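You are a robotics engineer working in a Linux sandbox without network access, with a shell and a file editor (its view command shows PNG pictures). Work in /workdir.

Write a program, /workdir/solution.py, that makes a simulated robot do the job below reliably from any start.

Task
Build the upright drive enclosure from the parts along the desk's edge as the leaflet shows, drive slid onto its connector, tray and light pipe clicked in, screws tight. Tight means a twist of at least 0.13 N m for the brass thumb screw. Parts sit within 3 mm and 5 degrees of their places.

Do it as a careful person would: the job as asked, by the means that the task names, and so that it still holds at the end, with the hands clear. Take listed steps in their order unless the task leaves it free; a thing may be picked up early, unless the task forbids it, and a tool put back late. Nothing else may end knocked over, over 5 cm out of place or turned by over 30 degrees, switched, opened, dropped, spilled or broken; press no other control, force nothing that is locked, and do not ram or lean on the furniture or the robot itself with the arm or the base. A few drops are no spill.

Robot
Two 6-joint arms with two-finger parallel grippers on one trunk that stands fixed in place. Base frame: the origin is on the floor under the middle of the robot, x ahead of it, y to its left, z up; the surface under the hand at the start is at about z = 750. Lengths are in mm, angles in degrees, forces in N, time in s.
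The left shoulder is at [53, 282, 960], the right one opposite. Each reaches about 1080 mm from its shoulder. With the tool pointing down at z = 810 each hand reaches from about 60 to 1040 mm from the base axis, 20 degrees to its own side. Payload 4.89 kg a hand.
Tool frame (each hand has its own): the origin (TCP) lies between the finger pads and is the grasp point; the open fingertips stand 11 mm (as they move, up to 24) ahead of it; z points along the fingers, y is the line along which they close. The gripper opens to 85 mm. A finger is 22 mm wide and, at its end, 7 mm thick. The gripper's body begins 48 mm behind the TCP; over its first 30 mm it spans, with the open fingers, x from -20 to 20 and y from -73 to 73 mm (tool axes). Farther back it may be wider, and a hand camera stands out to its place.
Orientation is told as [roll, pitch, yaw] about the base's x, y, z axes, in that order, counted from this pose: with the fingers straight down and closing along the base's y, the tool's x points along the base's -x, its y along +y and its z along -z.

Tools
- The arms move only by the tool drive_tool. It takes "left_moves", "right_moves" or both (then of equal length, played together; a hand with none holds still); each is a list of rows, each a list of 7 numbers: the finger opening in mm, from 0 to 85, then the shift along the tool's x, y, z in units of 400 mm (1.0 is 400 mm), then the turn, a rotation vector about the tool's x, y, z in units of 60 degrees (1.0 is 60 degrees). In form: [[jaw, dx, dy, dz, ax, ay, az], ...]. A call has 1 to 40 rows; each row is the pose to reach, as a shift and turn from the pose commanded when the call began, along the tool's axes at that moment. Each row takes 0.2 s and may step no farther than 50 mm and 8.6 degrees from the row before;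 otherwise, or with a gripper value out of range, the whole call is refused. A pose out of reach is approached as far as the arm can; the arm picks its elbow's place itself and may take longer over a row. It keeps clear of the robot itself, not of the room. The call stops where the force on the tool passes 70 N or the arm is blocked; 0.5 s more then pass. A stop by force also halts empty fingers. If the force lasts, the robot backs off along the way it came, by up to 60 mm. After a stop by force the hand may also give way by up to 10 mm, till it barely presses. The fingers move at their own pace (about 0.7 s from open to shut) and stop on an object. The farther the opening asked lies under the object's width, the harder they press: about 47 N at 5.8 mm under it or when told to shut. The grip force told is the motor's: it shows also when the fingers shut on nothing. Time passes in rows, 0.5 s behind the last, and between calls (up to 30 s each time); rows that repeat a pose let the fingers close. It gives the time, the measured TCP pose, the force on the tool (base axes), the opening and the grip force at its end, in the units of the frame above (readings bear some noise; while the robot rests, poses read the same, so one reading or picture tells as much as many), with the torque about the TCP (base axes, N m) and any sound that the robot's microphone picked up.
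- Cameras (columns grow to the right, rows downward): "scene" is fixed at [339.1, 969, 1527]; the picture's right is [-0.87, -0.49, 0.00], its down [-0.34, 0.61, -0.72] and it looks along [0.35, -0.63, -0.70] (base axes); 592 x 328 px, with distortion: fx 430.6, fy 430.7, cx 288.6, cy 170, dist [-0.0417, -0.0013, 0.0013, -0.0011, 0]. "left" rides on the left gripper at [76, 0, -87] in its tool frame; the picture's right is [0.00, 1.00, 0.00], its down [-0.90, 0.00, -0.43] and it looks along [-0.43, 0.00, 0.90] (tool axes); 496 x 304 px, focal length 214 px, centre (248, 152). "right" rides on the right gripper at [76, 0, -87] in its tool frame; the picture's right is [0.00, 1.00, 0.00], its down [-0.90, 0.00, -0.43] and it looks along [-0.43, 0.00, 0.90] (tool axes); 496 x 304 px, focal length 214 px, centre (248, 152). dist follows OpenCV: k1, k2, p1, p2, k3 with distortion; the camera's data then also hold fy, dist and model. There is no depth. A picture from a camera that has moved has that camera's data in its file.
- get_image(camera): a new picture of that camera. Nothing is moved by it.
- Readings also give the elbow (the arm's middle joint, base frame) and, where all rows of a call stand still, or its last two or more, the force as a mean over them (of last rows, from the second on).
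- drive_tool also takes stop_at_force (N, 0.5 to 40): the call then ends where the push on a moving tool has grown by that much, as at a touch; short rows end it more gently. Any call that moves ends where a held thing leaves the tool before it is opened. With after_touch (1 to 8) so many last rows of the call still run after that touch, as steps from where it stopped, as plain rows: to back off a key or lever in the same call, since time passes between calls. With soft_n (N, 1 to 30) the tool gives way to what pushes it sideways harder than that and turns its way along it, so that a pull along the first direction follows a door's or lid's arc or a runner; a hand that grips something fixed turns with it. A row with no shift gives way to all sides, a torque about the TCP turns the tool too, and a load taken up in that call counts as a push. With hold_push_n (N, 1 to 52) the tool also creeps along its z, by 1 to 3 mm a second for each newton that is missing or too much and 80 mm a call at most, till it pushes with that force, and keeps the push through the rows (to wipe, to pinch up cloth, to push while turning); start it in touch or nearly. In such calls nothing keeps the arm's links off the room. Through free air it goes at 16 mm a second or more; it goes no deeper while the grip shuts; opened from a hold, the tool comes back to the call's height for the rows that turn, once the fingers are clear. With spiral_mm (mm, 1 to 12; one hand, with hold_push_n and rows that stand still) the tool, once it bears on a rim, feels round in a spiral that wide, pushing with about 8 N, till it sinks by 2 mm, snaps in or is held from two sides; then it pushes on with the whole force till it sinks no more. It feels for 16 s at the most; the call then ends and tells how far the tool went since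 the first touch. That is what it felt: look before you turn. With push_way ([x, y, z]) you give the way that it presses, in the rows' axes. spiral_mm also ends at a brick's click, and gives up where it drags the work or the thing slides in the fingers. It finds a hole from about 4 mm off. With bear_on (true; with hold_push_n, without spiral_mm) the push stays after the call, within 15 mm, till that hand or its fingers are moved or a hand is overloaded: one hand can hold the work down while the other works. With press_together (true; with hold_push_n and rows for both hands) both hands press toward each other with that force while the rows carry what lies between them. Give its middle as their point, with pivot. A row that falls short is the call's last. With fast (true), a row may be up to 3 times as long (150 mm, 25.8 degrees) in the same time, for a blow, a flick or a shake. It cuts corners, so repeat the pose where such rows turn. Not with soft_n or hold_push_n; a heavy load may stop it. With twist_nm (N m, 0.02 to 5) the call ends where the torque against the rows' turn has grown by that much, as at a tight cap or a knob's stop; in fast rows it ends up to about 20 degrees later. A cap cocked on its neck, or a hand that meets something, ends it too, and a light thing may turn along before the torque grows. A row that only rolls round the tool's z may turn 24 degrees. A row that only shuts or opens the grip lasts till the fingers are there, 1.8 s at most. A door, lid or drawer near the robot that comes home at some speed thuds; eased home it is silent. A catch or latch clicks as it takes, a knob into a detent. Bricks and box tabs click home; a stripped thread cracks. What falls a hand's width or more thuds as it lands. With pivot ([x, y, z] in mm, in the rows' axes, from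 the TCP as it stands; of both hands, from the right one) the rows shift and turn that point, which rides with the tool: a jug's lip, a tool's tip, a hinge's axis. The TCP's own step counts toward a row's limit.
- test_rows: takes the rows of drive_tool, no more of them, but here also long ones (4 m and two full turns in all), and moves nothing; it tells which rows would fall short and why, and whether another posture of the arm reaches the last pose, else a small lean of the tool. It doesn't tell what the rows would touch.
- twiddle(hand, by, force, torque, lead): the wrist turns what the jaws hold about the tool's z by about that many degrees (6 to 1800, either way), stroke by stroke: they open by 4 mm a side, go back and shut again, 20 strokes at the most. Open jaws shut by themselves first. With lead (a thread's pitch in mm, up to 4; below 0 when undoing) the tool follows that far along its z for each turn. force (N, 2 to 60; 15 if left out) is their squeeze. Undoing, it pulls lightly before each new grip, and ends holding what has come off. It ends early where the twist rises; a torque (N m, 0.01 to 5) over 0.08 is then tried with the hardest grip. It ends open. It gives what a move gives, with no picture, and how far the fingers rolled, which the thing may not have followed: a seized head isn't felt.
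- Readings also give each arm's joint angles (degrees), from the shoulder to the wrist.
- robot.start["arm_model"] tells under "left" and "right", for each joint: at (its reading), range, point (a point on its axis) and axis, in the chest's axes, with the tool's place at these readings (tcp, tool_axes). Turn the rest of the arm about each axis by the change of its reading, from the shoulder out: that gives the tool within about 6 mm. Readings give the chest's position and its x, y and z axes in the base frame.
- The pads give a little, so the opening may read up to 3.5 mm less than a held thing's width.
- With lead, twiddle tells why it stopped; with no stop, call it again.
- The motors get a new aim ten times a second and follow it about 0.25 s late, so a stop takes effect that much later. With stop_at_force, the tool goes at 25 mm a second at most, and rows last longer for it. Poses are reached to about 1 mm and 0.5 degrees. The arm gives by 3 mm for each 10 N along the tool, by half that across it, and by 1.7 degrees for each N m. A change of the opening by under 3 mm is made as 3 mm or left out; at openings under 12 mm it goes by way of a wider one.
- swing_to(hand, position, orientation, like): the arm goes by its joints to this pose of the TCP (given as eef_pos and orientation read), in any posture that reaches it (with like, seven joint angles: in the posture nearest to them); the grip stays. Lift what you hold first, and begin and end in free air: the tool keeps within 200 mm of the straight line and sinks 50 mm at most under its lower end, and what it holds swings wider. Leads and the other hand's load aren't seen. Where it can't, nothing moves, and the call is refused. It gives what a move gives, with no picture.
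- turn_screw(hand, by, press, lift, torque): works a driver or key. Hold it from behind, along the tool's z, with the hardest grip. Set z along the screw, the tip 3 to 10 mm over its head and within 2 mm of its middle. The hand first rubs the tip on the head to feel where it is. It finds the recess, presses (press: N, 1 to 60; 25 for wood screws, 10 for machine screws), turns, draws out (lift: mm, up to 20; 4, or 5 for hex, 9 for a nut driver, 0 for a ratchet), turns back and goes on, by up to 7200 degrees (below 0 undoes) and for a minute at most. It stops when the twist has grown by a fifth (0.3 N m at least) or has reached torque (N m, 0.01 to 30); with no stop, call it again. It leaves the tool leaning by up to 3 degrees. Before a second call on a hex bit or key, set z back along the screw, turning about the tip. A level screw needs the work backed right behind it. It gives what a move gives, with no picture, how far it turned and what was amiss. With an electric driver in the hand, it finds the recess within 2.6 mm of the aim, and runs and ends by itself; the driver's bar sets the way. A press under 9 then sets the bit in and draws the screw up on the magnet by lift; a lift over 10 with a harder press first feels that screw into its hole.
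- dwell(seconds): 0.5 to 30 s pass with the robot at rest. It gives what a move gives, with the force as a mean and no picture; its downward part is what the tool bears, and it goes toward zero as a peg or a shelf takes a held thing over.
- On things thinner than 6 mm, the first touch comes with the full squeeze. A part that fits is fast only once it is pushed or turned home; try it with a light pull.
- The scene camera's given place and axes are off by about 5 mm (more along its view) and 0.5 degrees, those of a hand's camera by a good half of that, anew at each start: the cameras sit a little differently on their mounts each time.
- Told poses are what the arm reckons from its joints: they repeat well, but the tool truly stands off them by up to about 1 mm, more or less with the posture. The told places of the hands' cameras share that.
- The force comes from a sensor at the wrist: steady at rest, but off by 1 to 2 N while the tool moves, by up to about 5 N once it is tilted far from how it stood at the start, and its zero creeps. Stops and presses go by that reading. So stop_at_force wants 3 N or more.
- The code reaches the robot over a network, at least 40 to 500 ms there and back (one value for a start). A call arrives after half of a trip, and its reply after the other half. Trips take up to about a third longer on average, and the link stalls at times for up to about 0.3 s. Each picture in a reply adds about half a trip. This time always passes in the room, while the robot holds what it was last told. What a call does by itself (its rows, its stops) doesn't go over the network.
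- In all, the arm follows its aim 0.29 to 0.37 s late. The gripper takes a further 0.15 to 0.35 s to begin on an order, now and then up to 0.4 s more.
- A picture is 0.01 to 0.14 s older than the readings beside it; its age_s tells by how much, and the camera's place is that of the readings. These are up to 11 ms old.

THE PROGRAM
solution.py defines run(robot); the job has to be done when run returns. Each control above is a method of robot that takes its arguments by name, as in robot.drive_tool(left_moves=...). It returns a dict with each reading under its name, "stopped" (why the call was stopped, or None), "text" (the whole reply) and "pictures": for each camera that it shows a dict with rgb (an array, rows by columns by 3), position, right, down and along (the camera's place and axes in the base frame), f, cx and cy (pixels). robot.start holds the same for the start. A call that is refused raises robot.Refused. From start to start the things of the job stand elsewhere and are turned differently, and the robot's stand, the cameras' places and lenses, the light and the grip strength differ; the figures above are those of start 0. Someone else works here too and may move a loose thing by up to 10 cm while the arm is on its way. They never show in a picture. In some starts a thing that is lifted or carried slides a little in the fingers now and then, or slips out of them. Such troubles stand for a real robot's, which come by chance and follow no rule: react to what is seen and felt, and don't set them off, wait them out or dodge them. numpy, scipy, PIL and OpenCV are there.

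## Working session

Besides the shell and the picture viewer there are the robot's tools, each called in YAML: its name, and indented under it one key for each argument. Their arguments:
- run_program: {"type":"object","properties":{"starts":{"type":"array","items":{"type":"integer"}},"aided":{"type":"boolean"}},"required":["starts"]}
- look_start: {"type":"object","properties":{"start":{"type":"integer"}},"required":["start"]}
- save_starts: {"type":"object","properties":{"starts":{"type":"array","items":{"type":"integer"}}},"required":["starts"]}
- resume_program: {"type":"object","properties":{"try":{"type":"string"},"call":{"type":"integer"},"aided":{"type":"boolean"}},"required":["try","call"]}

Start 0 reads:
t: 0.0
left_eef_pos: [702.1, 252.2, 986.6]
left_orientation: [0.0, 0.0, 0.0]
left_force: [0.0, 0.0, 0.0]
left_torque: [0.0, 0.0, 0.0]
left_gripper_width: 85.2
left_finger_force: 0.1
left_joint angles: [3.0, 24.5, 0.0, 83.1, 107.5, 90.0, 3.0]
left_elbow: [236.1, 404.0, 1347.2]
right_eef_pos: [717.9, -355.0, 1012.2]
right_orientation: [-0.2, -0.1, 0.0]
right_force: [0.0, 0.0, 0.0]
right_torque: [0.0, 0.0, 0.0]
right_gripper_width: 85.2
right_finger_force: 0.1
right_joint angles: [-6.0, 23.2, 0.0, 81.0, 104.3, 90.2, -6.0]
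right_elbow: [227.1, -430.2, 1351.2]
chest position: [-0.1, 0.1, 959.9]
chest axes: [[1.0, -0.0002, 0.0], [0.0002, 1.0, 0.0], [0.0, 0.0, 1.0]]
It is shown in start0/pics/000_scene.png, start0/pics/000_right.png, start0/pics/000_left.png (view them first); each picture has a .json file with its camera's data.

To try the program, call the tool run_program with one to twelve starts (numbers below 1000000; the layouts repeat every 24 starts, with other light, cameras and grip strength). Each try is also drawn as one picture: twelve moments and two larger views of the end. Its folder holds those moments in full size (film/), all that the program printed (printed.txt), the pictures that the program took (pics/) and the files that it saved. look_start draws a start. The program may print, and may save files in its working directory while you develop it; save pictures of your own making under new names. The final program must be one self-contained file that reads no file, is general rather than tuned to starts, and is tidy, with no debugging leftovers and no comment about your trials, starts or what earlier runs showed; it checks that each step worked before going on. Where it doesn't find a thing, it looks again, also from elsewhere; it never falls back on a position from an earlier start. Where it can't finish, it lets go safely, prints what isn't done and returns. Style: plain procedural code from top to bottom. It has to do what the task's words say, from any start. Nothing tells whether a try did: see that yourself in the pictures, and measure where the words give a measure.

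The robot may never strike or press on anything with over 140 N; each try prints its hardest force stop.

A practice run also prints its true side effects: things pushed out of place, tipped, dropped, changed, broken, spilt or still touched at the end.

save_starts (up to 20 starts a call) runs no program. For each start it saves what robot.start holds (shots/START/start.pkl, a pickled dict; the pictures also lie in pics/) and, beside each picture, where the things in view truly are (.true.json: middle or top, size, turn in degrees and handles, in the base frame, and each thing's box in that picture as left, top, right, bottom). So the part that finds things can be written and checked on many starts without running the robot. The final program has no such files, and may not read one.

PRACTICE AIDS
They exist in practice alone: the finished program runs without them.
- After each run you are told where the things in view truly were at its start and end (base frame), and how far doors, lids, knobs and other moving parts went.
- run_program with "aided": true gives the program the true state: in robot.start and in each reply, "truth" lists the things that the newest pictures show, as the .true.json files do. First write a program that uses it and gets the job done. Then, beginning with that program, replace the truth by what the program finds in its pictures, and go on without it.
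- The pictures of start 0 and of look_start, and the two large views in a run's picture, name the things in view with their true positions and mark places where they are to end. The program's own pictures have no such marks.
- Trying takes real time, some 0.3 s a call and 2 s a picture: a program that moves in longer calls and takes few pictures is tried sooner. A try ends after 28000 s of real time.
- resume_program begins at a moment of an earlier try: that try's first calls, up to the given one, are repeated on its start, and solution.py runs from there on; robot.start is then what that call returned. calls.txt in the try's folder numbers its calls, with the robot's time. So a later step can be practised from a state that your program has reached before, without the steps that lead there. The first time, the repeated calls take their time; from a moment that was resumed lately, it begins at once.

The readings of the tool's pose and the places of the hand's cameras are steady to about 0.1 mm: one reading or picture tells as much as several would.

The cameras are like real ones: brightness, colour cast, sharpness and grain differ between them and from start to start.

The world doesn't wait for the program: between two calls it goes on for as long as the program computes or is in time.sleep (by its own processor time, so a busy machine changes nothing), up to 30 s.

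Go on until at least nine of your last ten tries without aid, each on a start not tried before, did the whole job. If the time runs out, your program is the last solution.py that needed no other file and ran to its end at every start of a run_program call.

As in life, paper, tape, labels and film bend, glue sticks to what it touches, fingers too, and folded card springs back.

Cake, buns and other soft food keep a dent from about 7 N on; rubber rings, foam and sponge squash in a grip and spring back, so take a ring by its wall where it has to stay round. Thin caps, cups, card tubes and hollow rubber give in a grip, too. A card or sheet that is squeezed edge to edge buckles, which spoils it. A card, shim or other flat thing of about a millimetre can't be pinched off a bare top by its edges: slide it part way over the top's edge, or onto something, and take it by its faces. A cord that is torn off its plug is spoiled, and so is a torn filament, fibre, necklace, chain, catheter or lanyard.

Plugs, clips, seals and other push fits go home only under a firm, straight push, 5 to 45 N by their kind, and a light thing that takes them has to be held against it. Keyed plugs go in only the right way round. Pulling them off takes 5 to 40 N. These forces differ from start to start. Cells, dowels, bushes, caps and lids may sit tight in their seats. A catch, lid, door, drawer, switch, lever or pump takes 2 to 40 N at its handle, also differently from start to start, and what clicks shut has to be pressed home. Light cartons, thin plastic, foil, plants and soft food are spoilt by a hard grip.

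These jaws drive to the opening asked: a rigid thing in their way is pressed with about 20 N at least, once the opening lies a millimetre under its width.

```bash
cd /workdir; ls -laR . | head -60; cat start0/pics/*.json; nproc; free -g; python3 -V
```

```text
.:
total 16
drwxr-xr-x  4 agent agent 4096 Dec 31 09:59 .
drwxr-xr-x 22 root  root  4096 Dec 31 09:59 ..
drwxr-xr-x  2 agent agent 4096 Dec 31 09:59 pics
drwxr-xr-x  3 agent agent 4096 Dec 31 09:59 start0

./pics:
total 8
drwxr-xr-x 2 agent agent 4096 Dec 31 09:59 .
drwxr-xr-x 4 agent agent 4096 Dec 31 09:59 ..

./start0:
total 12
drwxr-xr-x 3 agent agent 4096 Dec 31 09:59 .
drwxr-xr-x 4 agent agent 4096 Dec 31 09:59 ..
drwxr-xr-x 2 agent agent 4096 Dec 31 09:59 pics

./start0/pics:
total 780
drwxr-xr-x 2 agent agent   4096 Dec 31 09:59 .
drwxr-xr-x 3 agent agent   4096 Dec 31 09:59 ..
-rw-r--r-- 1 agent agent    195 Jan  1  1970 000_left.json
-rw-r--r-- 1 agent agent 243021 Jan  1  1970 000_left.png
-rw-r--r-- 1 agent agent    190 Jan  1  1970 000_right.json
-rw-r--r-- 1 agent agent 219013 Jan  1  1970 000_right.png
-rw-r--r-- 1 agent agent    276 Jan  1  1970 000_scene.json
-rw-r--r-- 1 agent agent 309878 Jan  1  1970 000_scene.png
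{"position": [626.0, 251.4, 1072.6], "right": [0.0003, 1.0, -0.0001], "down": [0.9026, -0.0002, 0.4304], "along": [0.4304, -0.0003, -0.9026], "f": 213.6, "cx": 248.0, "cy": 152.0, "age_s": 0.049}{"position": [641.8, -354.9, 1099.1], "right": [0.0, 1.0, -0.0025], "down": [0.902, 0.0011, 0.4317], "along": [0.4317, -0.0024, -0.902], "f": 213.6, "cx": 248.0, "cy": 152.0, "age_s": 0.036}{"position": [339.1, 969.0, 1527.0], "right": [-0.873, -0.4876, 0.0], "down": [-0.3392, 0.6072, -0.7185], "along": [0.3504, -0.6273, -0.6955], "f": 430.6, "cx": 288.6, "cy": 170.0, "fy": 430.7, "dist": [-0.0417, -0.0013, 0.0013, -0.0011, 0], "model": "radial", "age_s": 0.025}2
               total        used        free      shared  buff/cache   available
Mem:               3           0           3           0           0           3
Swap:              0           0           0
Python 3.13.15
```

View /workdir/start0/pics/000_scene.png

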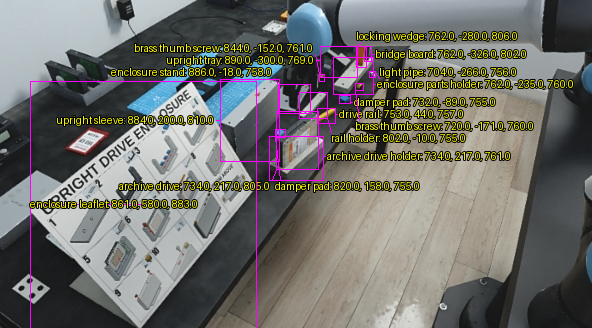

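View /workdir/start0/pics/000_right.png

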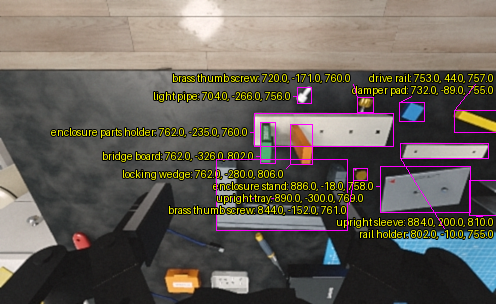

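View /workdir/start0/pics/000_left.png

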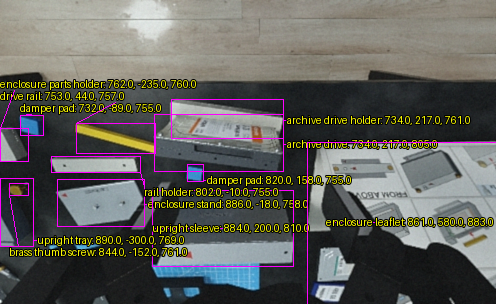

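save_starts:
  starts: [0,1,2,3,4,5,6,7,8,9,10,11]

```text
shots/0: start.pkl, pics/000_scene.true.json, pics/000_right.true.json, pics/000_left.true.json
shots/1: start.pkl, pics/000_scene.true.json, pics/000_right.true.json, pics/000_left.true.json
shots/2: start.pkl, pics/000_scene.true.json, pics/000_right.true.json, pics/000_left.true.json
shots/3: start.pkl, pics/000_scene.true.json, pics/000_right.true.json, pics/000_left.true.json
shots/4: start.pkl, pics/000_scene.true.json, pics/000_right.true.json, pics/000_left.true.json
shots/5: start.pkl, pics/000_scene.true.json, pics/000_right.true.json, pics/000_left.true.json
shots/6: start.pkl, pics/000_scene.true.json, pics/000_right.true.json, pics/000_left.true.json
shots/7: start.pkl, pics/000_scene.true.json, pics/000_right.true.json, pics/000_left.true.json
shots/8: start.pkl, pics/000_scene.true.json, pics/000_right.true.json, pics/000_left.true.json
shots/9: start.pkl, pics/000_scene.true.json, pics/000_right.true.json, pics/000_left.true.json
shots/10: start.pkl, pics/000_scene.true.json, pics/000_right.true.json, pics/000_left.true.json
shots/11: start.pkl, pics/000_scene.true.json, pics/000_right.true.json, pics/000_left.true.json
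```

look_start:
  start: 1

```text
t: 0.0
left_eef_pos: [657.3, 234.8, 1072.8]
left_orientation: [0.0, 0.1, 0.1]
left_force: [0.0, 0.0, 0.0]
left_torque: [0.0, 0.0, 0.0]
left_gripper_width: 85.1
left_finger_force: 0.1
left_joint angles: [4.8, 16.8, 0.0, 80.8, 97.4, 90.0, 5.0]
left_elbow: [182.0, 402.9, 1367.0]
right_eef_pos: [609.4, -217.1, 1020.8]
right_orientation: [-0.1, -0.1, 0.0]
right_force: [0.0, 0.0, 0.0]
right_torque: [0.0, 0.0, 0.0]
right_gripper_width: 85.1
right_finger_force: 0.0
right_joint angles: [7.1, 12.8, 0.0, 93.7, 106.6, 90.1, 7.1]
right_elbow: [153.2, -401.0, 1373.9]
chest position: [-0.0, -0.1, 960.0]
chest axes: [[1.0, -0.0002, 0.0], [0.0002, 1.0, 0.0], [0.0, 0.0, 1.0]]
pictures: runs/002_start1/pics/000_scene.png, runs/002_start1/pics/000_right.png, runs/002_start1/pics/000_left.png
```

```bash
cd /workdir; cat shots/0/pics/000_scene.true.json; echo; python3 -c "
import pickle
d=pickle.load(open('shots/0/start.pkl','rb'))
for k,v in d.items():
    if k!='pictures': print(k,v)
print({k:{kk:(vv if kk!='rgb' else vv.shape) for kk,vv in v.items()} for k,v in d['pictures'].items()})
"; ls shots/0/pics; pip list 2>/dev/null; which gcc g++ cc clang
```

```text
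{"time_s": 0.0, "things": [{"name": "enclosure stand", "centre": [886.0, -18.0, 758.0], "size": [150.0, 84.0, 17.0], "yaw": -81.0, "tilt": 0, "foot_top_z": [750.0, 767.0], "box": [278, 84, 310, 113]}, {"name": "damper pad", "centre": [820.0, 158.0, 755.0], "size": [24.0, 24.0, 10.0], "yaw": -102.0, "tilt": 0, "foot_top_z": [750.0, 760.0], "box": [275, 129, 285, 137]}, {"name": "damper pad", "centre": [732.0, -89.0, 755.0], "size": [24.0, 24.0, 10.0], "yaw": 161.0, "tilt": 0, "foot_top_z": [750.0, 760.0], "box": [339, 95, 350, 103]}, {"name": "bridge board", "centre": [762.0, -326.0, 802.0], "size": [30.0, 96.0, 21.0], "yaw": 0.0, "tilt": 87, "foot_top_z": [754.0, 851.0], "box": [364, 46, 371, 61]}, {"name": "locking wedge", "centre": [762.0, -280.0, 806.0], "size": [11.0, 24.0, 104.0], "yaw": -90.0, "tilt": 0, "foot_top_z": [754.0, 858.0], "box": [356, 46, 366, 67]}, {"name": "drive rail", "centre": [753.0, 44.0, 757.0], "size": [124.0, 12.0, 14.0], "yaw": -108.0, "tilt": 0, "foot_top_z": [750.0, 764.0], "box": [317, 108, 335, 123]}, {"name": "upright sleeve", "centre": [884.0, 200.0, 810.0], "size": [226.0, 40.0, 120.0], "yaw": -89.0, "tilt": 0, "foot_top_z": [750.0, 870.0], "box": [220, 79, 279, 161]}, {"name": "upright tray", "centre": [890.0, -300.0, 769.0], "size": [226.0, 41.0, 126.0], "yaw": -92.0, "tilt": 92, "foot_top_z": [746.0, 791.0], "box": [320, 46, 357, 77]}, {"name": "archive drive", "centre": [734.0, 217.0, 805.0], "size": [26.0, 102.0, 147.0], "yaw": -9.0, "tilt": 90, "foot_top_z": [754.0, 856.0], "box": [276, 111, 318, 169]}, {"name": "brass thumb screw", "centre": [844.0, -152.0, 761.0], "size": [20.0, 20.0, 23.0], "yaw": 127.0, "tilt": 0, "foot_top_z": [750.0, 773.0], "box": [319, 74, 324, 81]}, {"name": "brass thumb screw", "centre": [720.0, -171.0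, 760.0], "size": [20.0, 20.0, 23.0], "yaw": 81.0, "tilt": 90, "foot_top_z": [747.0, 772.0], "box": [355, 83, 363, 90]}, {"name": "light pipe", "centre": [704.0, -266.0, 756.0], "size": [13.0, 13.0, 26.0], "yaw": 146.0, "tilt": 90, "foot_top_z": [750.0, 763.0], "box": [369, 71, 375, 77]}, {"name": "archive drive holder", "centre": [734.0, 217.0, 761.0], "size": [164.0, 60.0, 22.0], "yaw": -99.0, "tilt": 0, "foot_top_z": [750.0, 772.0], "box": [269, 136, 323, 180]}, {"name": "enclosure parts holder", "centre": [762.0, -235.0, 760.0], "size": [220.0, 50.0, 20.0], "yaw": -90.0, "tilt": 0, "foot_top_z": [750.0, 770.0], "box": [333, 57, 373, 94]}, {"name": "rail holder", "centre": [802.0, -10.0, 755.0], "size": [140.0, 24.0, 10.0], "yaw": -90.0, "tilt": 0, "foot_top_z": [750.0, 760.0], "box": [299, 92, 327, 118]}, {"name": "enclosure leaflet", "centre": [861.0, 580.0, 883.0], "size": [420.0, 193.0, 265.0], "yaw": -89.0, "tilt": 0, "foot_top_z": [750.0, 1015.0], "box": [30, 81, 256, 330]}]}
stopped None
text t: 0.0
left_eef_pos: [702.1, 252.2, 986.6]
left_orientation: [0.0, 0.0, 0.0]
left_force: [0.0, 0.0, 0.0]
left_torque: [0.0, 0.0, 0.0]
left_gripper_width: 85.2
left_finger_force: 0.1
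left_joint angles: [3.0, 24.5, 0.0, 83.1, 107.5, 90.0, 3.0]
left_elbow: [236.1, 404.0, 1347.2]
right_eef_pos: [717.9, -355.0, 1012.2]
right_orientation: [-0.2, -0.1, 0.0]
right_force: [0.0, 0.0, 0.0]
right_torque: [0.0, 0.0, 0.0]
right_gripper_width: 85.2
right_finger_force: 0.1
right_joint angles: [-6.0, 23.2, 0.0, 81.0, 104.3, 90.2, -6.0]
right_elbow: [227.1, -430.2, 1351.2]
chest position: [-0.1, 0.1, 959.9]
chest axes: [[1.0, -0.0002, 0.0], [0.0002, 1.0, 0.0], [0.0, 0.0, 1.0]]
t 0.0
left_eef_pos [702.1, 252.2, 986.6]
left_orientation [0.0, 0.0, 0.0]
left_force [0.0, 0.0, 0.0]
left_torque [0.0, 0.0, 0.0]
left_gripper_width 85.2
left_finger_force 0.1
left_joint angles [3.0, 24.5, 0.0, 83.1, 107.5, 90.0, 3.0]
left_elbow [236.1, 404.0, 1347.2]
right_eef_pos [717.9, -355.0, 1012.2]
right_orientation [-0.2, -0.1, 0.0]
right_force [0.0, 0.0, 0.0]
right_torque [0.0, 0.0, 0.0]
right_gripper_width 85.2
right_finger_force 0.1
right_joint angles [-6.0, 23.2, 0.0, 81.0, 104.3, 90.2, -6.0]
right_elbow [227.1, -430.2, 1351.2]
chest position [-0.1, 0.1, 959.9]
chest axes [[1.0, -0.0002, 0.0], [0.0002, 1.0, 0.0], [0.0, 0.0, 1.0]]
arm_model {'left': {'at': [2.96, 24.48, 0.0, 83.06, 107.52, 89.98, 2.96], 'range': [[-170.0, 170.0], [-95.0, 112.0], [0.0, 0.0], [2.0, 164.0], [-66.0, 273.0], [-170.0, 170.0], [-175.0, 175.0]], 'point': [[60.0, 420.0, 0.0], [52.9, 282.2, 0.0], [52.9, 282.2, 0.0], [235.5, 403.9, 386.8], [608.8, 384.6, 268.6], [602.2, 257.8, 268.6], [702.0, 252.6, 168.6]], 'axis': [[0.0, 0.0, -1.0], [0.0517, 0.9987, 0.0], [0.0, 0.0, 0.0], [0.0517, 0.9987, 0.0], [-0.0517, -0.9987, 0.0], [0.9987, -0.0517, -0.0003], [0.0003, 0.0003, 1.0]], 'slides': [False, False, False, False, False, False, False], 'tcp': [702.0, 252.5, 26.6], 'tool_axes': [[-1.0, 0.0, 0.0003], [0.0, 1.0, -0.0003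], [-0.0003, -0.0003, -1.0]]}, 'right': {'at': [-5.97, 23.21, 0.0, 81.03, 104.32, 90.16, -5.97], 'range': [[-170.0, 170.0], [-95.0, 112.0], [0.0, 0.0], [2.0, 164.0], [-66.0, 273.0], [-170.0, 170.0], [-175.0, 175.0]], 'point': [[60.0, -420.0, 0.0], [74.4, -282.7, 0.0], [74.4, -282.7, 0.0], [227.3, -430.5, 390.6], [605.2, -470.0, 294.2], [618.4, -343.7, 294.2], [718.0, -354.3, 194.3]], 'axis': [[0.0, 0.0, 1.0], [0.104, 0.9946, 0.0], [0.0, 0.0, 0.0], [0.104, 0.9946, 0.0], [-0.104, -0.9946, 0.0], [-0.9946, 0.104, -0.0014], [0.0011, -0.0029, -1.0]], 'slides': [False, False, False, False, False, False, False], 'tcp': [718.1, -354.8, 52.3], 'tool_axes': [[-1.0, -0.0001, -0.0011], [-0.0001, 1.0, -0.0029], [0.0011, -0.0029, -1.0]]}}
{'scene': {'position': array([ 339.1,  969. , 1527. ]), 'right': array([-0.873 , -0.4876,  0.    ]), 'down': array([-0.3392,  0.6072, -0.7185]), 'along': array([ 0.3504, -0.6273, -0.6955]), 'f': 430.6, 'cx': 288.6, 'cy': 170.0, 'fy': 430.7, 'dist': array([-0.0417, -0.0013,  0.0013, -0.0011,  0.    ]), 'model': 'radial', 'age_s': 0.025, 'rgb': (328, 592, 3)}, 'right': {'position': array([ 641.8, -354.9, 1099.1]), 'right': array([ 0.    ,  1.    , -0.0025]), 'down': array([0.902 , 0.0011, 0.4317]), 'along': array([ 0.4317, -0.0024, -0.902 ]), 'f': 213.6, 'cx': 248.0, 'cy': 152.0, 'age_s': 0.036, 'rgb': (304, 496, 3)}, 'left': {'position': array([ 626. ,  251.4, 1072.6]), 'right': array([ 3.e-04,  1.e+00, -1.e-04]), 'down': array([ 9.026e-01, -2.000e-04,  4.304e-01]), 'along': array([ 4.304e-01, -3.000e-04, -9.026e-01]), 'f': 213.6, 'cx': 248.0, 'cy': 152.0, 'age_s': 0.049, 'rgb': (304, 496, 3)}}
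000_left.json
000_left.png
000_left.true.json
000_right.json
000_right.png
000_right.true.json
000_scene.json
000_scene.png
000_scene.true.jsonwhich: no gcc in (/usr/local/sbin:/usr/local/bin:/usr/sbin:/usr/bin:/sbin:/bin)
which: no g++ in (/usr/local/sbin:/usr/local/bin:/usr/sbin:/usr/bin:/sbin:/bin)
which: no cc in (/usr/local/sbin:/usr/local/bin:/usr/sbin:/usr/bin:/sbin:/bin)
which: no clang in (/usr/local/sbin:/usr/local/bin:/usr/sbin:/usr/bin:/sbin:/bin)
```

View /workdir/runs/002_start1/pics/000_scene.png

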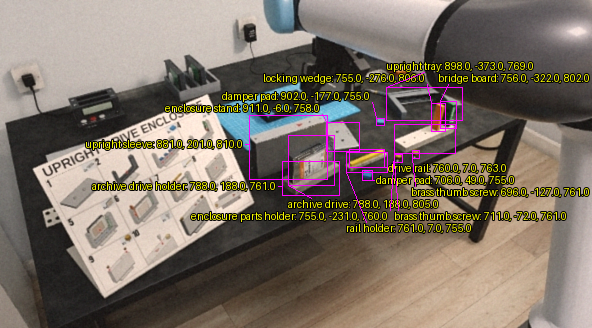

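save_starts:
  starts: [12,13,14,15,16,17,18,19,20,21,22,23]

```text
shots/12: start.pkl, pics/000_scene.true.json, pics/000_right.true.json, pics/000_left.true.json
shots/13: start.pkl, pics/000_scene.true.json, pics/000_right.true.json, pics/000_left.true.json
shots/14: start.pkl, pics/000_scene.true.json, pics/000_right.true.json, pics/000_left.true.json
shots/15: start.pkl, pics/000_scene.true.json, pics/000_right.true.json, pics/000_left.true.json
shots/16: start.pkl, pics/000_scene.true.json, pics/000_right.true.json, pics/000_left.true.json
shots/17: start.pkl, pics/000_scene.true.json, pics/000_right.true.json, pics/000_left.true.json
shots/18: start.pkl, pics/000_scene.true.json, pics/000_right.true.json, pics/000_left.true.json
shots/19: start.pkl, pics/000_scene.true.json, pics/000_right.true.json, pics/000_left.true.json
shots/20: start.pkl, pics/000_scene.true.json, pics/000_right.true.json, pics/000_left.true.json
shots/21: start.pkl, pics/000_scene.true.json, pics/000_right.true.json, pics/000_left.true.json
shots/22: start.pkl, pics/000_scene.true.json, pics/000_right.true.json, pics/000_left.true.json
shots/23: start.pkl, pics/000_scene.true.json, pics/000_right.true.json, pics/000_left.true.json
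```

```bash
cd /workdir; python3 -c "
import numpy,scipy,cv2,PIL; print(numpy.__version__,scipy.__version__,cv2.__version__,PIL.__version__)
import pkgutil; print([m.name for m in pkgutil.iter_modules() if 'site-packages' in str(m.module_finder)])"
cat > tab.py <<'E'
import json,collections,pickle
T=collections.defaultdict(list)
for s in range(24):
    seen={}
    for c in ('scene','left','right'):
        for t in json.load(open(f'shots/{s}/pics/000_{c}.true.json'))['things']:
            seen[(t['name'],tuple(t['centre']))]=t
    for t in seen.values(): T[t['name']].append((s,t))
for n,l in T.items():
    print(n)
    for s,t in l: print('  ',s,[int(x) for x in t['centre']],[int(x) for x in t['size']],t['yaw'],t['tilt'],{k:v for k,v in t.items() if k not in('name','centre','size','yaw','tilt','box','foot_top_z')} or '')
E
python3 tab.py
```

```text
2.3.5 1.16.1 4.12.0 12.3.0
['OpenGL', 'PIL', 'absl', 'etils', 'fsspec', 'glfw', 'importlib_resources', 'mujoco', 'numpy', 'scipy', 'typing_extensions', 'zipp']
enclosure stand
   0 [886, -18, 758] [150, 84, 17] -81.0 0 
   1 [911, -6, 758] [150, 84, 17] -18.0 0 
   2 [922, 59, 758] [150, 84, 17] -92.0 0 
   3 [911, 119, 758] [150, 84, 17] 6.0 0 
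   4 [845, 48, 760] [150, 84, 17] -14.0 1 
   5 [858, -96, 758] [150, 84, 17] -92.0 0 
   6 [903, -45, 758] [150, 84, 17] -77.0 0 
   7 [848, 61, 758] [150, 84, 17] 88.0 0 
   8 [905, 180, 758] [150, 84, 17] 124.0 0 
   9 [828, 35, 758] [150, 84, 17] 11.0 0 
   10 [872, -4, 759] [150, 84, 17] 39.0 0 
   11 [933, 109, 760] [150, 84, 17] -47.0 1 
   12 [865, -51, 758] [150, 84, 17] 78.0 0 
   13 [897, -36, 760] [150, 84, 17] 17.0 1 
   14 [876, 9, 760] [150, 84, 17] -15.0 1 
   15 [916, -25, 758] [150, 84, 17] 58.0 0 
   16 [912, 77, 758] [150, 84, 17] 106.0 0 
   17 [930, -67, 760] [150, 84, 17] -4.0 1 
   18 [833, 37, 758] [150, 84, 17] -97.0 0 
   19 [845, -56, 758] [150, 84, 17] 88.0 0 
   20 [849, 35, 758] [150, 84, 17] 108.0 0 
   21 [903, -98, 758] [150, 84, 17] 1.0 0 
   22 [864, -58, 758] [150, 84, 17] -2.0 0 
   23 [902, 160, 758] [150, 84, 17] -70.0 0 
damper pad
   0 [820, 158, 755] [24, 24, 10] -102.0 0 
   0 [732, -89, 755] [24, 24, 10] 161.0 0 
   1 [902, -177, 755] [24, 24, 10] 46.0 0 
   1 [706, 49, 755] [24, 24, 10] 38.0 0 
   2 [814, 399, 755] [24, 24, 10] 52.0 0 
   3 [940, 2, 755] [24, 24, 10] 158.0 0 
   3 [888, -45, 755] [24, 24, 10] 150.0 0 
   4 [640, 108, 755] [24, 24, 10] 113.0 0 
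   4 [594, -61, 755] [24, 24, 10] 51.0 0 
   4 [826, 153, 755] [24, 24, 10] 120.0 0 
   5 [766, -205, 755] [24, 24, 10] -143.0 0 
   5 [690, -139, 755] [24, 24, 10] -62.0 0 
   5 [774, 52, 755] [24, 24, 10] -131.0 0 
   6 [937, -334, 755] [24, 24, 10] 149.0 0 
   6 [847, -346, 755] [24, 24, 10] -145.0 0 
   7 [735, -85, 755] [24, 24, 10] -108.0 0 
   7 [799, -145, 755] [24, 24, 10] 155.0 0 
   8 [736, 75, 755] [24, 24, 10] 145.0 0 
   8 [946, 28, 755] [24, 24, 10] -3.0 0 
   8 [710, -327, 755] [24, 24, 10] -103.0 0 
   9 [591, 221, 755] [24, 24, 10] 172.0 0 
   9 [618, 42, 755] [24, 24, 10] 90.0 0 
   9 [617, 95, 755] [24, 24, 10] 52.0 0 
   10 [861, -123, 755] [24, 24, 10] 128.0 0 
   10 [679, 15, 755] [24, 24, 10] 128.0 0 
   10 [845, 137, 755] [24, 24, 10] -15.0 0 
   11 [857, -163, 755] [24, 24, 10] 111.0 0 
   11 [811, -23, 755] [24, 24, 10] 98.0 0 
   12 [864, -252, 755] [24, 24, 10] 157.0 0 
   12 [791, 144, 755] [24, 24, 10] 46.0 0 
   12 [817, -199, 755] [24, 24, 10] 112.0 0 
   13 [658, -25, 755] [24, 24, 10] 69.0 0 
   13 [758, -355, 755] [24, 24, 10] 76.0 0 
   13 [851, -142, 755] [24, 24, 10] 164.0 0 
   14 [663, -92, 755] [24, 24, 10] 117.0 0 
   14 [641, -210, 755] [24, 24, 10] 45.0 0 
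   14 [719, -86, 755] [24, 24, 10] 131.0 0 
   15 [713, -33, 755] [24, 24, 10] -79.0 0 
   15 [732, 70, 755] [24, 24, 10] 48.0 0 
   15 [693, -152, 755] [24, 24, 10] -76.0 0 
   16 [823, 261, 755] [24, 24, 10] 116.0 0 
   17 [715, -44, 755] [24, 24, 10] 75.0 0 
   17 [688, -122, 755] [24, 24, 10] -48.0 0 
   17 [852, -181, 755] [24, 24, 10] 176.0 0 
   18 [694, -2, 755] [24, 24, 10] -76.0 0 
   18 [642, 259, 755] [24, 24, 10] 35.0 0 
   19 [763, -87, 755] [24, 24, 10] 142.0 0 
   19 [845, -324, 755] [24, 24, 10] 114.0 0 
   19 [726, -365, 755] [24, 24, 10] -175.0 0 
   20 [668, 32, 755] [24, 24, 10] 156.0 0 
   20 [650, 106, 755] [24, 24, 10] 92.0 0 
   20 [641, -214, 755] [24, 24, 10] -84.0 0 
   21 [886, -220, 755] [24, 24, 10] -99.0 0 
   21 [935, -271, 755] [24, 24, 10] -109.0 0 
   21 [939, -204, 755] [24, 24, 10] -33.0 0 
   22 [644, 99, 755] [24, 24, 10] 79.0 0 
   22 [668, -465, 755] [24, 24, 10] -155.0 0 
   22 [684, -124, 755] [24, 24, 10] -114.0 0 
   23 [692, -184, 755] [24, 24, 10] 160.0 0 
   23 [704, -251, 755] [24, 24, 10] -126.0 0 
   23 [711, -24, 755] [24, 24, 10] 38.0 0 
bridge board
   0 [762, -326, 802] [30, 96, 21] 0.0 87 
   1 [756, -322, 802] [30, 96, 21] 0.0 87 
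   2 [724, -268, 802] [30, 96, 21] -10.0 87 
   3 [754, -236, 802] [30, 96, 21] -1.0 87 
   4 [662, -276, 802] [30, 96, 21] 0.0 87 
   5 [704, -421, 802] [30, 96, 21] 5.0 87 
   6 [751, -361, 802] [30, 96, 21] 0.0 87 
   7 [678, -214, 802] [30, 96, 21] 4.0 87 
   8 [730, -190, 802] [30, 96, 21] -3.0 87 
   9 [662, -276, 802] [30, 96, 21] 0.0 87 
   10 [746, -347, 802] [30, 96, 21] -1.0 87 
   11 [740, -259, 802] [30, 96, 21] -8.0 87 
   12 [682, -386, 802] [30, 96, 21] -4.0 87 
   13 [697, -349, 802] [30, 96, 21] 0.0 87 
   14 [712, -326, 802] [30, 96, 21] 0.0 87 
   15 [749, -327, 802] [30, 96, 21] -1.0 87 
   16 [744, -218, 802] [30, 96, 21] -3.0 87 
   17 [741, -427, 802] [30, 96, 21] 4.0 87 
   18 [707, -275, 802] [30, 96, 21] 0.0 87 
   19 [662, -376, 802] [30, 96, 21] 0.0 87 
   20 [704, -310, 802] [30, 96, 21] -1.0 87 
   21 [762, -426, 802] [30, 96, 21] 0.0 87 
   22 [703, -406, 802] [30, 96, 21] 1.0 87 
   23 [762, -326, 802] [30, 96, 21] 0.0 87 
locking wedge
   0 [762, -280, 806] [11, 24, 104] -90.0 0 
   1 [755, -276, 806] [11, 24, 104] -90.0 0 
   2 [732, -223, 806] [11, 24, 104] -100.0 0 
   3 [755, -190, 806] [11, 24, 104] -92.0 0 
   4 [662, -230, 806] [11, 24, 104] -90.0 0 
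   5 [700, -376, 806] [11, 24, 104] -85.0 0 
   6 [751, -316, 806] [11, 24, 104] -90.0 0 
   7 [675, -169, 806] [11, 24, 104] -86.0 0 
   8 [732, -145, 806] [11, 24, 104] -93.0 0 
   9 [662, -230, 806] [11, 24, 104] -90.0 0 
   10 [747, -301, 806] [11, 24, 104] -91.0 0 
   11 [746, -213, 806] [11, 24, 104] -98.0 0 
   12 [685, -340, 806] [11, 24, 104] -94.0 0 
   13 [697, -303, 806] [11, 24, 104] -90.0 0 
   14 [712, -280, 806] [11, 24, 104] -90.0 0 
   15 [750, -281, 806] [11, 24, 104] -92.0 0 
   16 [746, -172, 806] [11, 24, 104] -93.0 0 
   17 [738, -382, 806] [11, 24, 104] -86.0 0 
   18 [707, -229, 806] [11, 24, 104] -90.0 0 
   19 [662, -330, 806] [11, 24, 104] -90.0 0 
   20 [705, -264, 806] [11, 24, 104] -91.0 0 
   21 [762, -380, 806] [11, 24, 104] -90.0 0 
   22 [703, -361, 806] [11, 24, 104] -90.0 0 
   23 [762, -280, 806] [11, 24, 104] -90.0 0 
drive rail
   0 [753, 44, 757] [124, 12, 14] -108.0 0 
   1 [760, 7, 763] [124, 12, 14] -90.0 0 
   2 [735, 67, 757] [124, 12, 14] 89.0 0 
   3 [728, 143, 756] [124, 12, 14] 87.0 90 
   4 [708, 69, 763] [124, 12, 14] -75.0 0 
   5 [754, -65, 763] [124, 12, 14] -95.0 0 
   6 [887, -209, 757] [124, 12, 14] -38.0 0 
   7 [774, 53, 757] [124, 12, 14] -88.0 0 
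   8 [799, 89, 763] [124, 12, 14] -91.0 0 
   9 [677, 39, 763] [124, 12, 14] -81.0 0 
   10 [671, -211, 757] [124, 12, 14] 99.0 0 
   11 [802, 68, 763] [124, 12, 14] -72.0 0 
   12 [899, 130, 757] [124, 12, 14] -89.0 0 
   13 [698, -66, 757] [124, 12, 14] 90.0 0 
   14 [731, 40, 763] [124, 12, 14] -109.0 0 
   15 [707, 265, 757] [124, 12, 14] -86.0 0 
   16 [728, 143, 756] [124, 12, 14] 26.0 90 
   17 [825, 18, 757] [124, 12, 14] -2.0 0 
   18 [888, -135, 757] [124, 12, 14] -74.0 0 
   19 [639, -2, 757] [124, 12, 14] -102.0 0 
   20 [721, -15, 763] [124, 12, 14] -94.0 0 
   21 [703, -248, 757] [124, 12, 14] 96.0 0 
   22 [876, -163, 757] [124, 12, 14] -17.0 0 
   23 [919, -93, 757] [124, 12, 14] 4.0 0 
upright sleeve
   0 [884, 200, 810] [226, 40, 120] -89.0 0 
   1 [881, 201, 810] [226, 40, 120] -92.0 0 
   2 [879, 303, 810] [226, 40, 120] -88.0 0 
   3 [884, 331, 810] [226, 40, 120] -90.0 0 
   4 [848, 268, 812] [226, 40, 120] 19.0 1 
   5 [841, 126, 810] [226, 40, 120] -82.0 0 
   6 [875, 168, 810] [226, 40, 120] -90.0 0 
   7 [832, 267, 810] [226, 40, 120] -85.0 0 
   8 [947, 364, 812] [226, 40, 120] -36.0 1 
   9 [837, 238, 812] [226, 40, 120] 34.0 1 
   10 [892, 226, 812] [226, 40, 120] 15.0 4 
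   11 [875, 319, 810] [226, 40, 120] -90.0 0 
   12 [871, 273, 812] [226, 40, 120] -177.0 4 
   13 [845, 182, 810] [226, 40, 120] -93.0 0 
   14 [859, 219, 810] [226, 40, 120] -88.0 0 
   15 [858, 191, 810] [226, 40, 120] -88.0 0 
   16 [875, 318, 810] [226, 40, 120] -90.0 0 
   17 [918, 147, 812] [226, 40, 120] -161.0 4 
   18 [817, 269, 810] [226, 40, 120] -86.0 0 
   19 [796, 155, 810] [226, 40, 120] 133.0 0 
   20 [895, 223, 812] [226, 40, 120] 172.0 1 
   21 [935, 102, 812] [226, 40, 120] -151.0 1 
   22 [874, 134, 812] [226, 40, 120] 166.0 1 
   23 [925, 301, 812] [226, 40, 120] -9.0 4 
upright tray
   0 [890, -300, 769] [226, 41, 126] -92.0 92 
   1 [898, -373, 769] [226, 41, 126] -109.0 92 
   2 [904, -244, 769] [226, 41, 126] -111.0 92 
   3 [906, -262, 769] [226, 41, 126] -97.0 92 
   4 [818, -210, 769] [226, 41, 126] 27.0 92 
   5 [838, -450, 769] [226, 41, 126] 95.0 92 
   6 [849, -511, 769] [226, 41, 126] -169.0 92 
   7 [894, -206, 813] [226, 41, 126] -93.0 0 
   8 [856, -239, 769] [226, 41, 126] -94.0 92 
   9 [784, -151, 769] [226, 41, 126] 102.0 92 
   10 [869, -278, 769] [226, 41, 126] 92.0 92 
   11 [934, -124, 813] [226, 41, 126] -103.0 0 
   12 [849, -437, 769] [226, 41, 126] 81.0 92 
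   13 [887, -235, 815] [226, 41, 126] 177.0 1 
   14 [854, -245, 769] [226, 41, 126] -92.0 92 
   15 [844, -302, 813] [226, 41, 126] 90.0 0 
   16 [906, -271, 769] [226, 41, 126] -94.0 92 
   17 [883, -390, 813] [226, 41, 126] 58.0 0 
   18 [807, -230, 813] [226, 41, 126] 81.0 0 
   19 [775, -288, 813] [226, 41, 126] -90.0 0 
   20 [861, -300, 769] [226, 41, 126] -95.0 92 
   21 [812, -558, 769] [226, 41, 126] 172.0 92 
   22 [868, -327, 770] [226, 41, 126] -177.0 90 
   23 [879, -246, 813] [226, 41, 126] -93.0 0 
archive drive
   0 [734, 217, 805] [26, 102, 147] -9.0 90 
   1 [788, 188, 805] [26, 102, 147] 7.0 90 
   2 [724, 305, 805] [26, 102, 147] 5.0 90 
   3 [780, 318, 805] [26, 102, 147] -4.0 90 
   4 [648, 287, 805] [26, 102, 147] 12.0 90 
   5 [682, 59, 805] [26, 102, 147] -5.0 90 
   6 [777, 163, 805] [26, 102, 147] -10.0 90 
   7 [726, 274, 805] [26, 102, 147] 10.0 90 
   8 [739, 292, 805] [26, 102, 147] -13.0 90 
   9 [670, 233, 805] [26, 102, 147] -11.0 90 
   10 [685, 150, 805] [26, 102, 147] -10.0 90 
   11 [733, 326, 805] [26, 102, 147] 4.0 90 
   12 [702, 160, 805] [26, 102, 147] 7.0 90 
   13 [692, 182, 805] [26, 102, 147] 8.0 90 
   14 [750, 233, 805] [26, 102, 147] 13.0 90 
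   15 [780, 237, 805] [26, 102, 147] 1.0 90 
   16 [726, 322, 805] [26, 102, 147] 5.0 90 
   17 [742, 135, 805] [26, 102, 147] 9.0 90 
   18 [729, 217, 805] [26, 102, 147] 3.0 90 
   19 [649, 159, 805] [26, 102, 147] -1.0 90 
   20 [718, 176, 805] [26, 102, 147] -8.0 90 
   21 [734, 101, 805] [26, 102, 147] 7.0 90 
   22 [705, 90, 805] [26, 102, 147] 0.0 90 
   23 [726, 168, 805] [26, 102, 147] 2.0 90 
brass thumb screw
   0 [844, -152, 761] [20, 20, 23] 127.0 0 
   0 [720, -171, 760] [20, 20, 23] 81.0 90 
   1 [696, -127, 761] [20, 20, 23] 37.0 0 
   1 [711, -72, 761] [20, 20, 23] 80.0 0 
   2 [816, -22, 761] [20, 20, 23] 137.0 0 
   2 [848, -230, 761] [20, 20, 23] -53.0 0 
   3 [777, 0, 761] [20, 20, 23] -92.0 0 
   3 [716, 8, 761] [20, 20, 23] -155.0 0 
   4 [608, -192, 761] [20, 20, 23] -140.0 0 
   4 [703, -368, 761] [20, 20, 23] 151.0 0 
   5 [696, -524, 761] [20, 20, 23] 6.0 0 
   5 [796, -262, 761] [20, 20, 23] 150.0 0 
   6 [735, -21, 761] [20, 20, 23] -5.0 0 
   7 [764, -282, 761] [20, 20, 23] -72.0 0 
   7 [685, 126, 761] [20, 20, 23] -19.0 0 
   8 [700, 169, 761] [20, 20, 23] -38.0 0 
   8 [749, 127, 761] [20, 20, 23] -134.0 0 
   9 [604, -116, 761] [20, 20, 23] -22.0 0 
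   9 [709, -356, 761] [20, 20, 23] -62.0 0 
   10 [745, 35, 761] [20, 20, 23] 144.0 0 
   10 [874, -127, 771] [20, 20, 23] 20.0 0 
   11 [760, -26, 761] [20, 20, 23] 39.0 0 
   11 [747, 103, 761] [20, 20, 23] 171.0 0 
   12 [658, -476, 761] [20, 20, 23] 81.0 0 
   12 [700, -144, 761] [20, 20, 23] -46.0 0 
   13 [739, -532, 761] [20, 20, 23] 32.0 0 
   13 [807, -129, 761] [20, 20, 23] 96.0 0 
   14 [659, -143, 761] [20, 20, 23] -129.0 0 
   14 [676, -410, 761] [20, 20, 23] 85.0 0 
   15 [728, -422, 761] [20, 20, 23] -13.0 0 
   15 [915, -154, 761] [20, 20, 23] -123.0 0 
   16 [683, -36, 761] [20, 20, 23] -43.0 0 
   16 [815, -25, 761] [20, 20, 23] -76.0 0 
   17 [926, -249, 761] [20, 20, 23] -54.0 0 
   17 [926, -186, 761] [20, 20, 23] -86.0 0 
   18 [683, 4, 771] [20, 20, 23] -113.0 0 
   18 [661, -46, 761] [20, 20, 23] -107.0 0 
   19 [711, -244, 761] [20, 20, 23] -50.0 0 
   19 [637, -134, 761] [20, 20, 23] 6.0 0 
   20 [658, -388, 761] [20, 20, 23] -137.0 0 
   20 [765, -125, 761] [20, 20, 23] -127.0 0 
   21 [690, -338, 761] [20, 20, 23] -84.0 0 
   21 [910, -330, 761] [20, 20, 23] -9.0 0 
   22 [887, -451, 761] [20, 20, 23] 99.0 0 
   22 [708, -26, 761] [20, 20, 23] 145.0 0 
   23 [817, -459, 761] [20, 20, 23] 56.0 0 
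light pipe
   0 [704, -266, 756] [13, 13, 26] 146.0 90 
   1 [774, -374, 756] [13, 13, 26] -95.0 90 
   2 [811, -69, 756] [13, 13, 26] 31.0 90 
   3 [929, -103, 756] [13, 13, 26] -85.0 90 
   4 [739, -51, 756] [13, 13, 26] -44.0 90 
   5 [734, -525, 756] [13, 13, 26] 23.0 90 
   6 [728, -104, 756] [13, 13, 26] -29.0 90 
   7 [806, -83, 756] [13, 13, 26] 177.0 90 
   8 [801, -87, 756] [13, 13, 26] 70.0 90 
   9 [705, -182, 756] [13, 13, 26] 109.0 90 
   10 [660, -341, 756] [13, 13, 26] 14.0 90 
   11 [796, 258, 756] [13, 13, 26] -111.0 90 
   12 [705, -25, 756] [13, 13, 26] -67.0 90 
   13 [823, -380, 756] [13, 13, 26] 153.0 90 
   14 [759, -239, 756] [13, 13, 26] -98.0 90 
   16 [777, -271, 756] [13, 13, 26] -129.0 90 
   17 [758, -531, 756] [13, 13, 26] -73.0 90 
   18 [634, 105, 756] [13, 13, 26] -89.0 90 
   19 [595, -459, 756] [13, 13, 26] 65.0 90 
   20 [887, -147, 756] [13, 13, 26] -16.0 90 
   21 [842, -379, 756] [13, 13, 26] -45.0 90 
   22 [849, -526, 756] [13, 13, 26] 153.0 90 
   23 [866, 5, 756] [13, 13, 26] 42.0 90 
archive drive holder
   0 [734, 217, 761] [164, 60, 22] -99.0 0 
   1 [788, 188, 761] [164, 60, 22] -83.0 0 
   2 [725, 305, 761] [164, 60, 22] -85.0 0 
   3 [780, 318, 761] [164, 60, 22] -94.0 0 
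   4 [648, 287, 761] [164, 60, 22] -78.0 0 
   5 [682, 59, 761] [164, 60, 22] -95.0 0 
   6 [777, 163, 761] [164, 60, 22] -100.0 0 
   7 [726, 274, 761] [164, 60, 22] -80.0 0 
   8 [739, 292, 761] [164, 60, 22] -103.0 0 
   9 [670, 233, 761] [164, 60, 22] -101.0 0 
   10 [685, 150, 761] [164, 60, 22] -100.0 0 
   11 [733, 326, 761] [164, 60, 22] -86.0 0 
   12 [702, 160, 761] [164, 60, 22] -83.0 0 
   13 [692, 182, 761] [164, 60, 22] -82.0 0 
   14 [750, 233, 761] [164, 60, 22] -77.0 0 
   15 [780, 237, 761] [164, 60, 22] -89.0 0 
   16 [726, 322, 761] [164, 60, 22] -85.0 0 
   17 [742, 135, 761] [164, 60, 22] -81.0 0 
   18 [729, 217, 761] [164, 60, 22] -87.0 0 
   19 [649, 159, 761] [164, 60, 22] -91.0 0 
   20 [718, 176, 761] [164, 60, 22] -98.0 0 
   21 [734, 101, 761] [164, 60, 22] -83.0 0 
   22 [705, 90, 761] [164, 60, 22] -90.0 0 
   23 [726, 168, 761] [164, 60, 22] -88.0 0 
enclosure parts holder
   0 [762, -235, 760] [220, 50, 20] -90.0 0 
   1 [755, -231, 760] [220, 50, 20] -90.0 0 
   2 [740, -179, 760] [220, 50, 20] -100.0 0 
   3 [757, -145, 760] [220, 50, 20] -92.0 0 
   4 [662, -185, 760] [220, 50, 20] -90.0 0 
   5 [696, -331, 760] [220, 50, 20] -85.0 0 
   7 [671, -124, 760] [220, 50, 20] -86.0 0 
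   8 [734, -100, 760] [220, 50, 20] -93.0 0 
   9 [662, -185, 760] [220, 50, 20] -90.0 0 
   10 [748, -256, 760] [220, 50, 20] -91.0 0 
   11 [752, -169, 760] [220, 50, 20] -98.0 0 
   12 [688, -295, 760] [220, 50, 20] -94.0 0 
   13 [697, -258, 760] [220, 50, 20] -90.0 0 
   14 [712, -235, 760] [220, 50, 20] -90.0 0 
   15 [752, -236, 760] [220, 50, 20] -92.0 0 
   16 [749, -127, 760] [220, 50, 20] -93.0 0 
   17 [735, -337, 760] [220, 50, 20] -86.0 0 
   18 [707, -184, 760] [220, 50, 20] -90.0 0 
   19 [662, -285, 760] [220, 50, 20] -90.0 0 
   20 [706, -219, 760] [220, 50, 20] -91.0 0 
   21 [762, -335, 760] [220, 50, 20] -90.0 0 
   22 [702, -316, 760] [220, 50, 20] -90.0 0 
rail holder
   0 [802, -10, 755] [140, 24, 10] -90.0 0 
   1 [761, 7, 755] [140, 24, 10] -90.0 0 
   2 [802, 90, 755] [140, 24, 10] -90.0 0 
   3 [764, 123, 755] [140, 24, 10] -106.0 0 
   4 [709, 69, 755] [140, 24, 10] -75.0 0 
   5 [755, -65, 755] [140, 24, 10] -95.0 0 
   6 [802, -60, 755] [140, 24, 10] -90.0 0 
   7 [752, 40, 755] [140, 24, 10] -90.0 0 
   8 [800, 89, 755] [140, 24, 10] -91.0 0 
   10 [752, -60, 755] [140, 24, 10] -90.0 0 
   11 [802, 90, 755] [140, 24, 10] -90.0 0 
   12 [752, -60, 755] [140, 24, 10] -90.0 0 
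   13 [752, -60, 755] [140, 24, 10] -90.0 0 
   14 [731, 40, 755] [140, 24, 10] -109.0 0 
   15 [802, -10, 755] [140, 24, 10] -90.0 0 
   16 [802, 90, 755] [140, 24, 10] -90.0 0 
   17 [802, -110, 755] [140, 24, 10] -90.0 0 
   19 [702, -60, 755] [140, 24, 10] -90.0 0 
   20 [722, -15, 755] [140, 24, 10] -94.0 0 
   21 [802, -110, 755] [140, 24, 10] -90.0 0 
enclosure leaflet
   0 [861, 580, 883] [420, 193, 265] -89.0 0 
   6 [828, 538, 883] [420, 193, 265] -80.0 0 
   9 [752, 615, 883] [420, 193, 265] -86.0 0 
   18 [776, 632, 883] [420, 193, 265] -80.0 0 
   22 [785, 470, 883] [420, 193, 265] -83.0 0 
   23 [840, 577, 883] [420, 193, 265] -81.0 0 
hard drive
   18 [985, 525, 763] [147, 102, 26] -86.0 0 
```

```bash
cd /workdir; mkdir -p v; cat > mont.py <<'E'
import sys,cv2,numpy as np
def mont(files,out,cols=2,scale=1.0,label=True):
    ims=[]
    for f in files:
        im=cv2.imread(f) if isinstance(f,str) else f
        im=cv2.resize(im,None,fx=scale,fy=scale,interpolation=cv2.INTER_CUBIC)
        if label and isinstance(f,str): cv2.putText(im,'/'.join(f.split('/')[-3:]),(3,12),0,0.4,(0,255,255),1)
        ims.append(im)
    h=max(i.shape[0] for i in ims); w=max(i.shape[1] for i in ims)
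    rows=(len(ims)+cols-1)//cols
    M=np.zeros((rows*h,cols*w,3),np.uint8)
    for k,i in enumerate(ims): M[k//cols*h:k//cols*h+i.shape[0],k%cols*w:k%cols*w+i.shape[1]]=i
    cv2.imwrite(out,M)
if __name__=='__main__':
    mont(sys.argv[4:],sys.argv[1],int(sys.argv[2]),float(sys.argv[3]))
E
python3 mont.py v/a.png 3 1 $(for i in 0 1 2 3 4 5 6 7 8 9 10 11; do echo shots/$i/pics/000_scene.png; done)
python3 mont.py v/b.png 3 1 $(for i in 12 13 14 15 16 17 18 19 20 21 22 23; do echo shots/$i/pics/000_scene.png; done)
```

```text
(no output)
```

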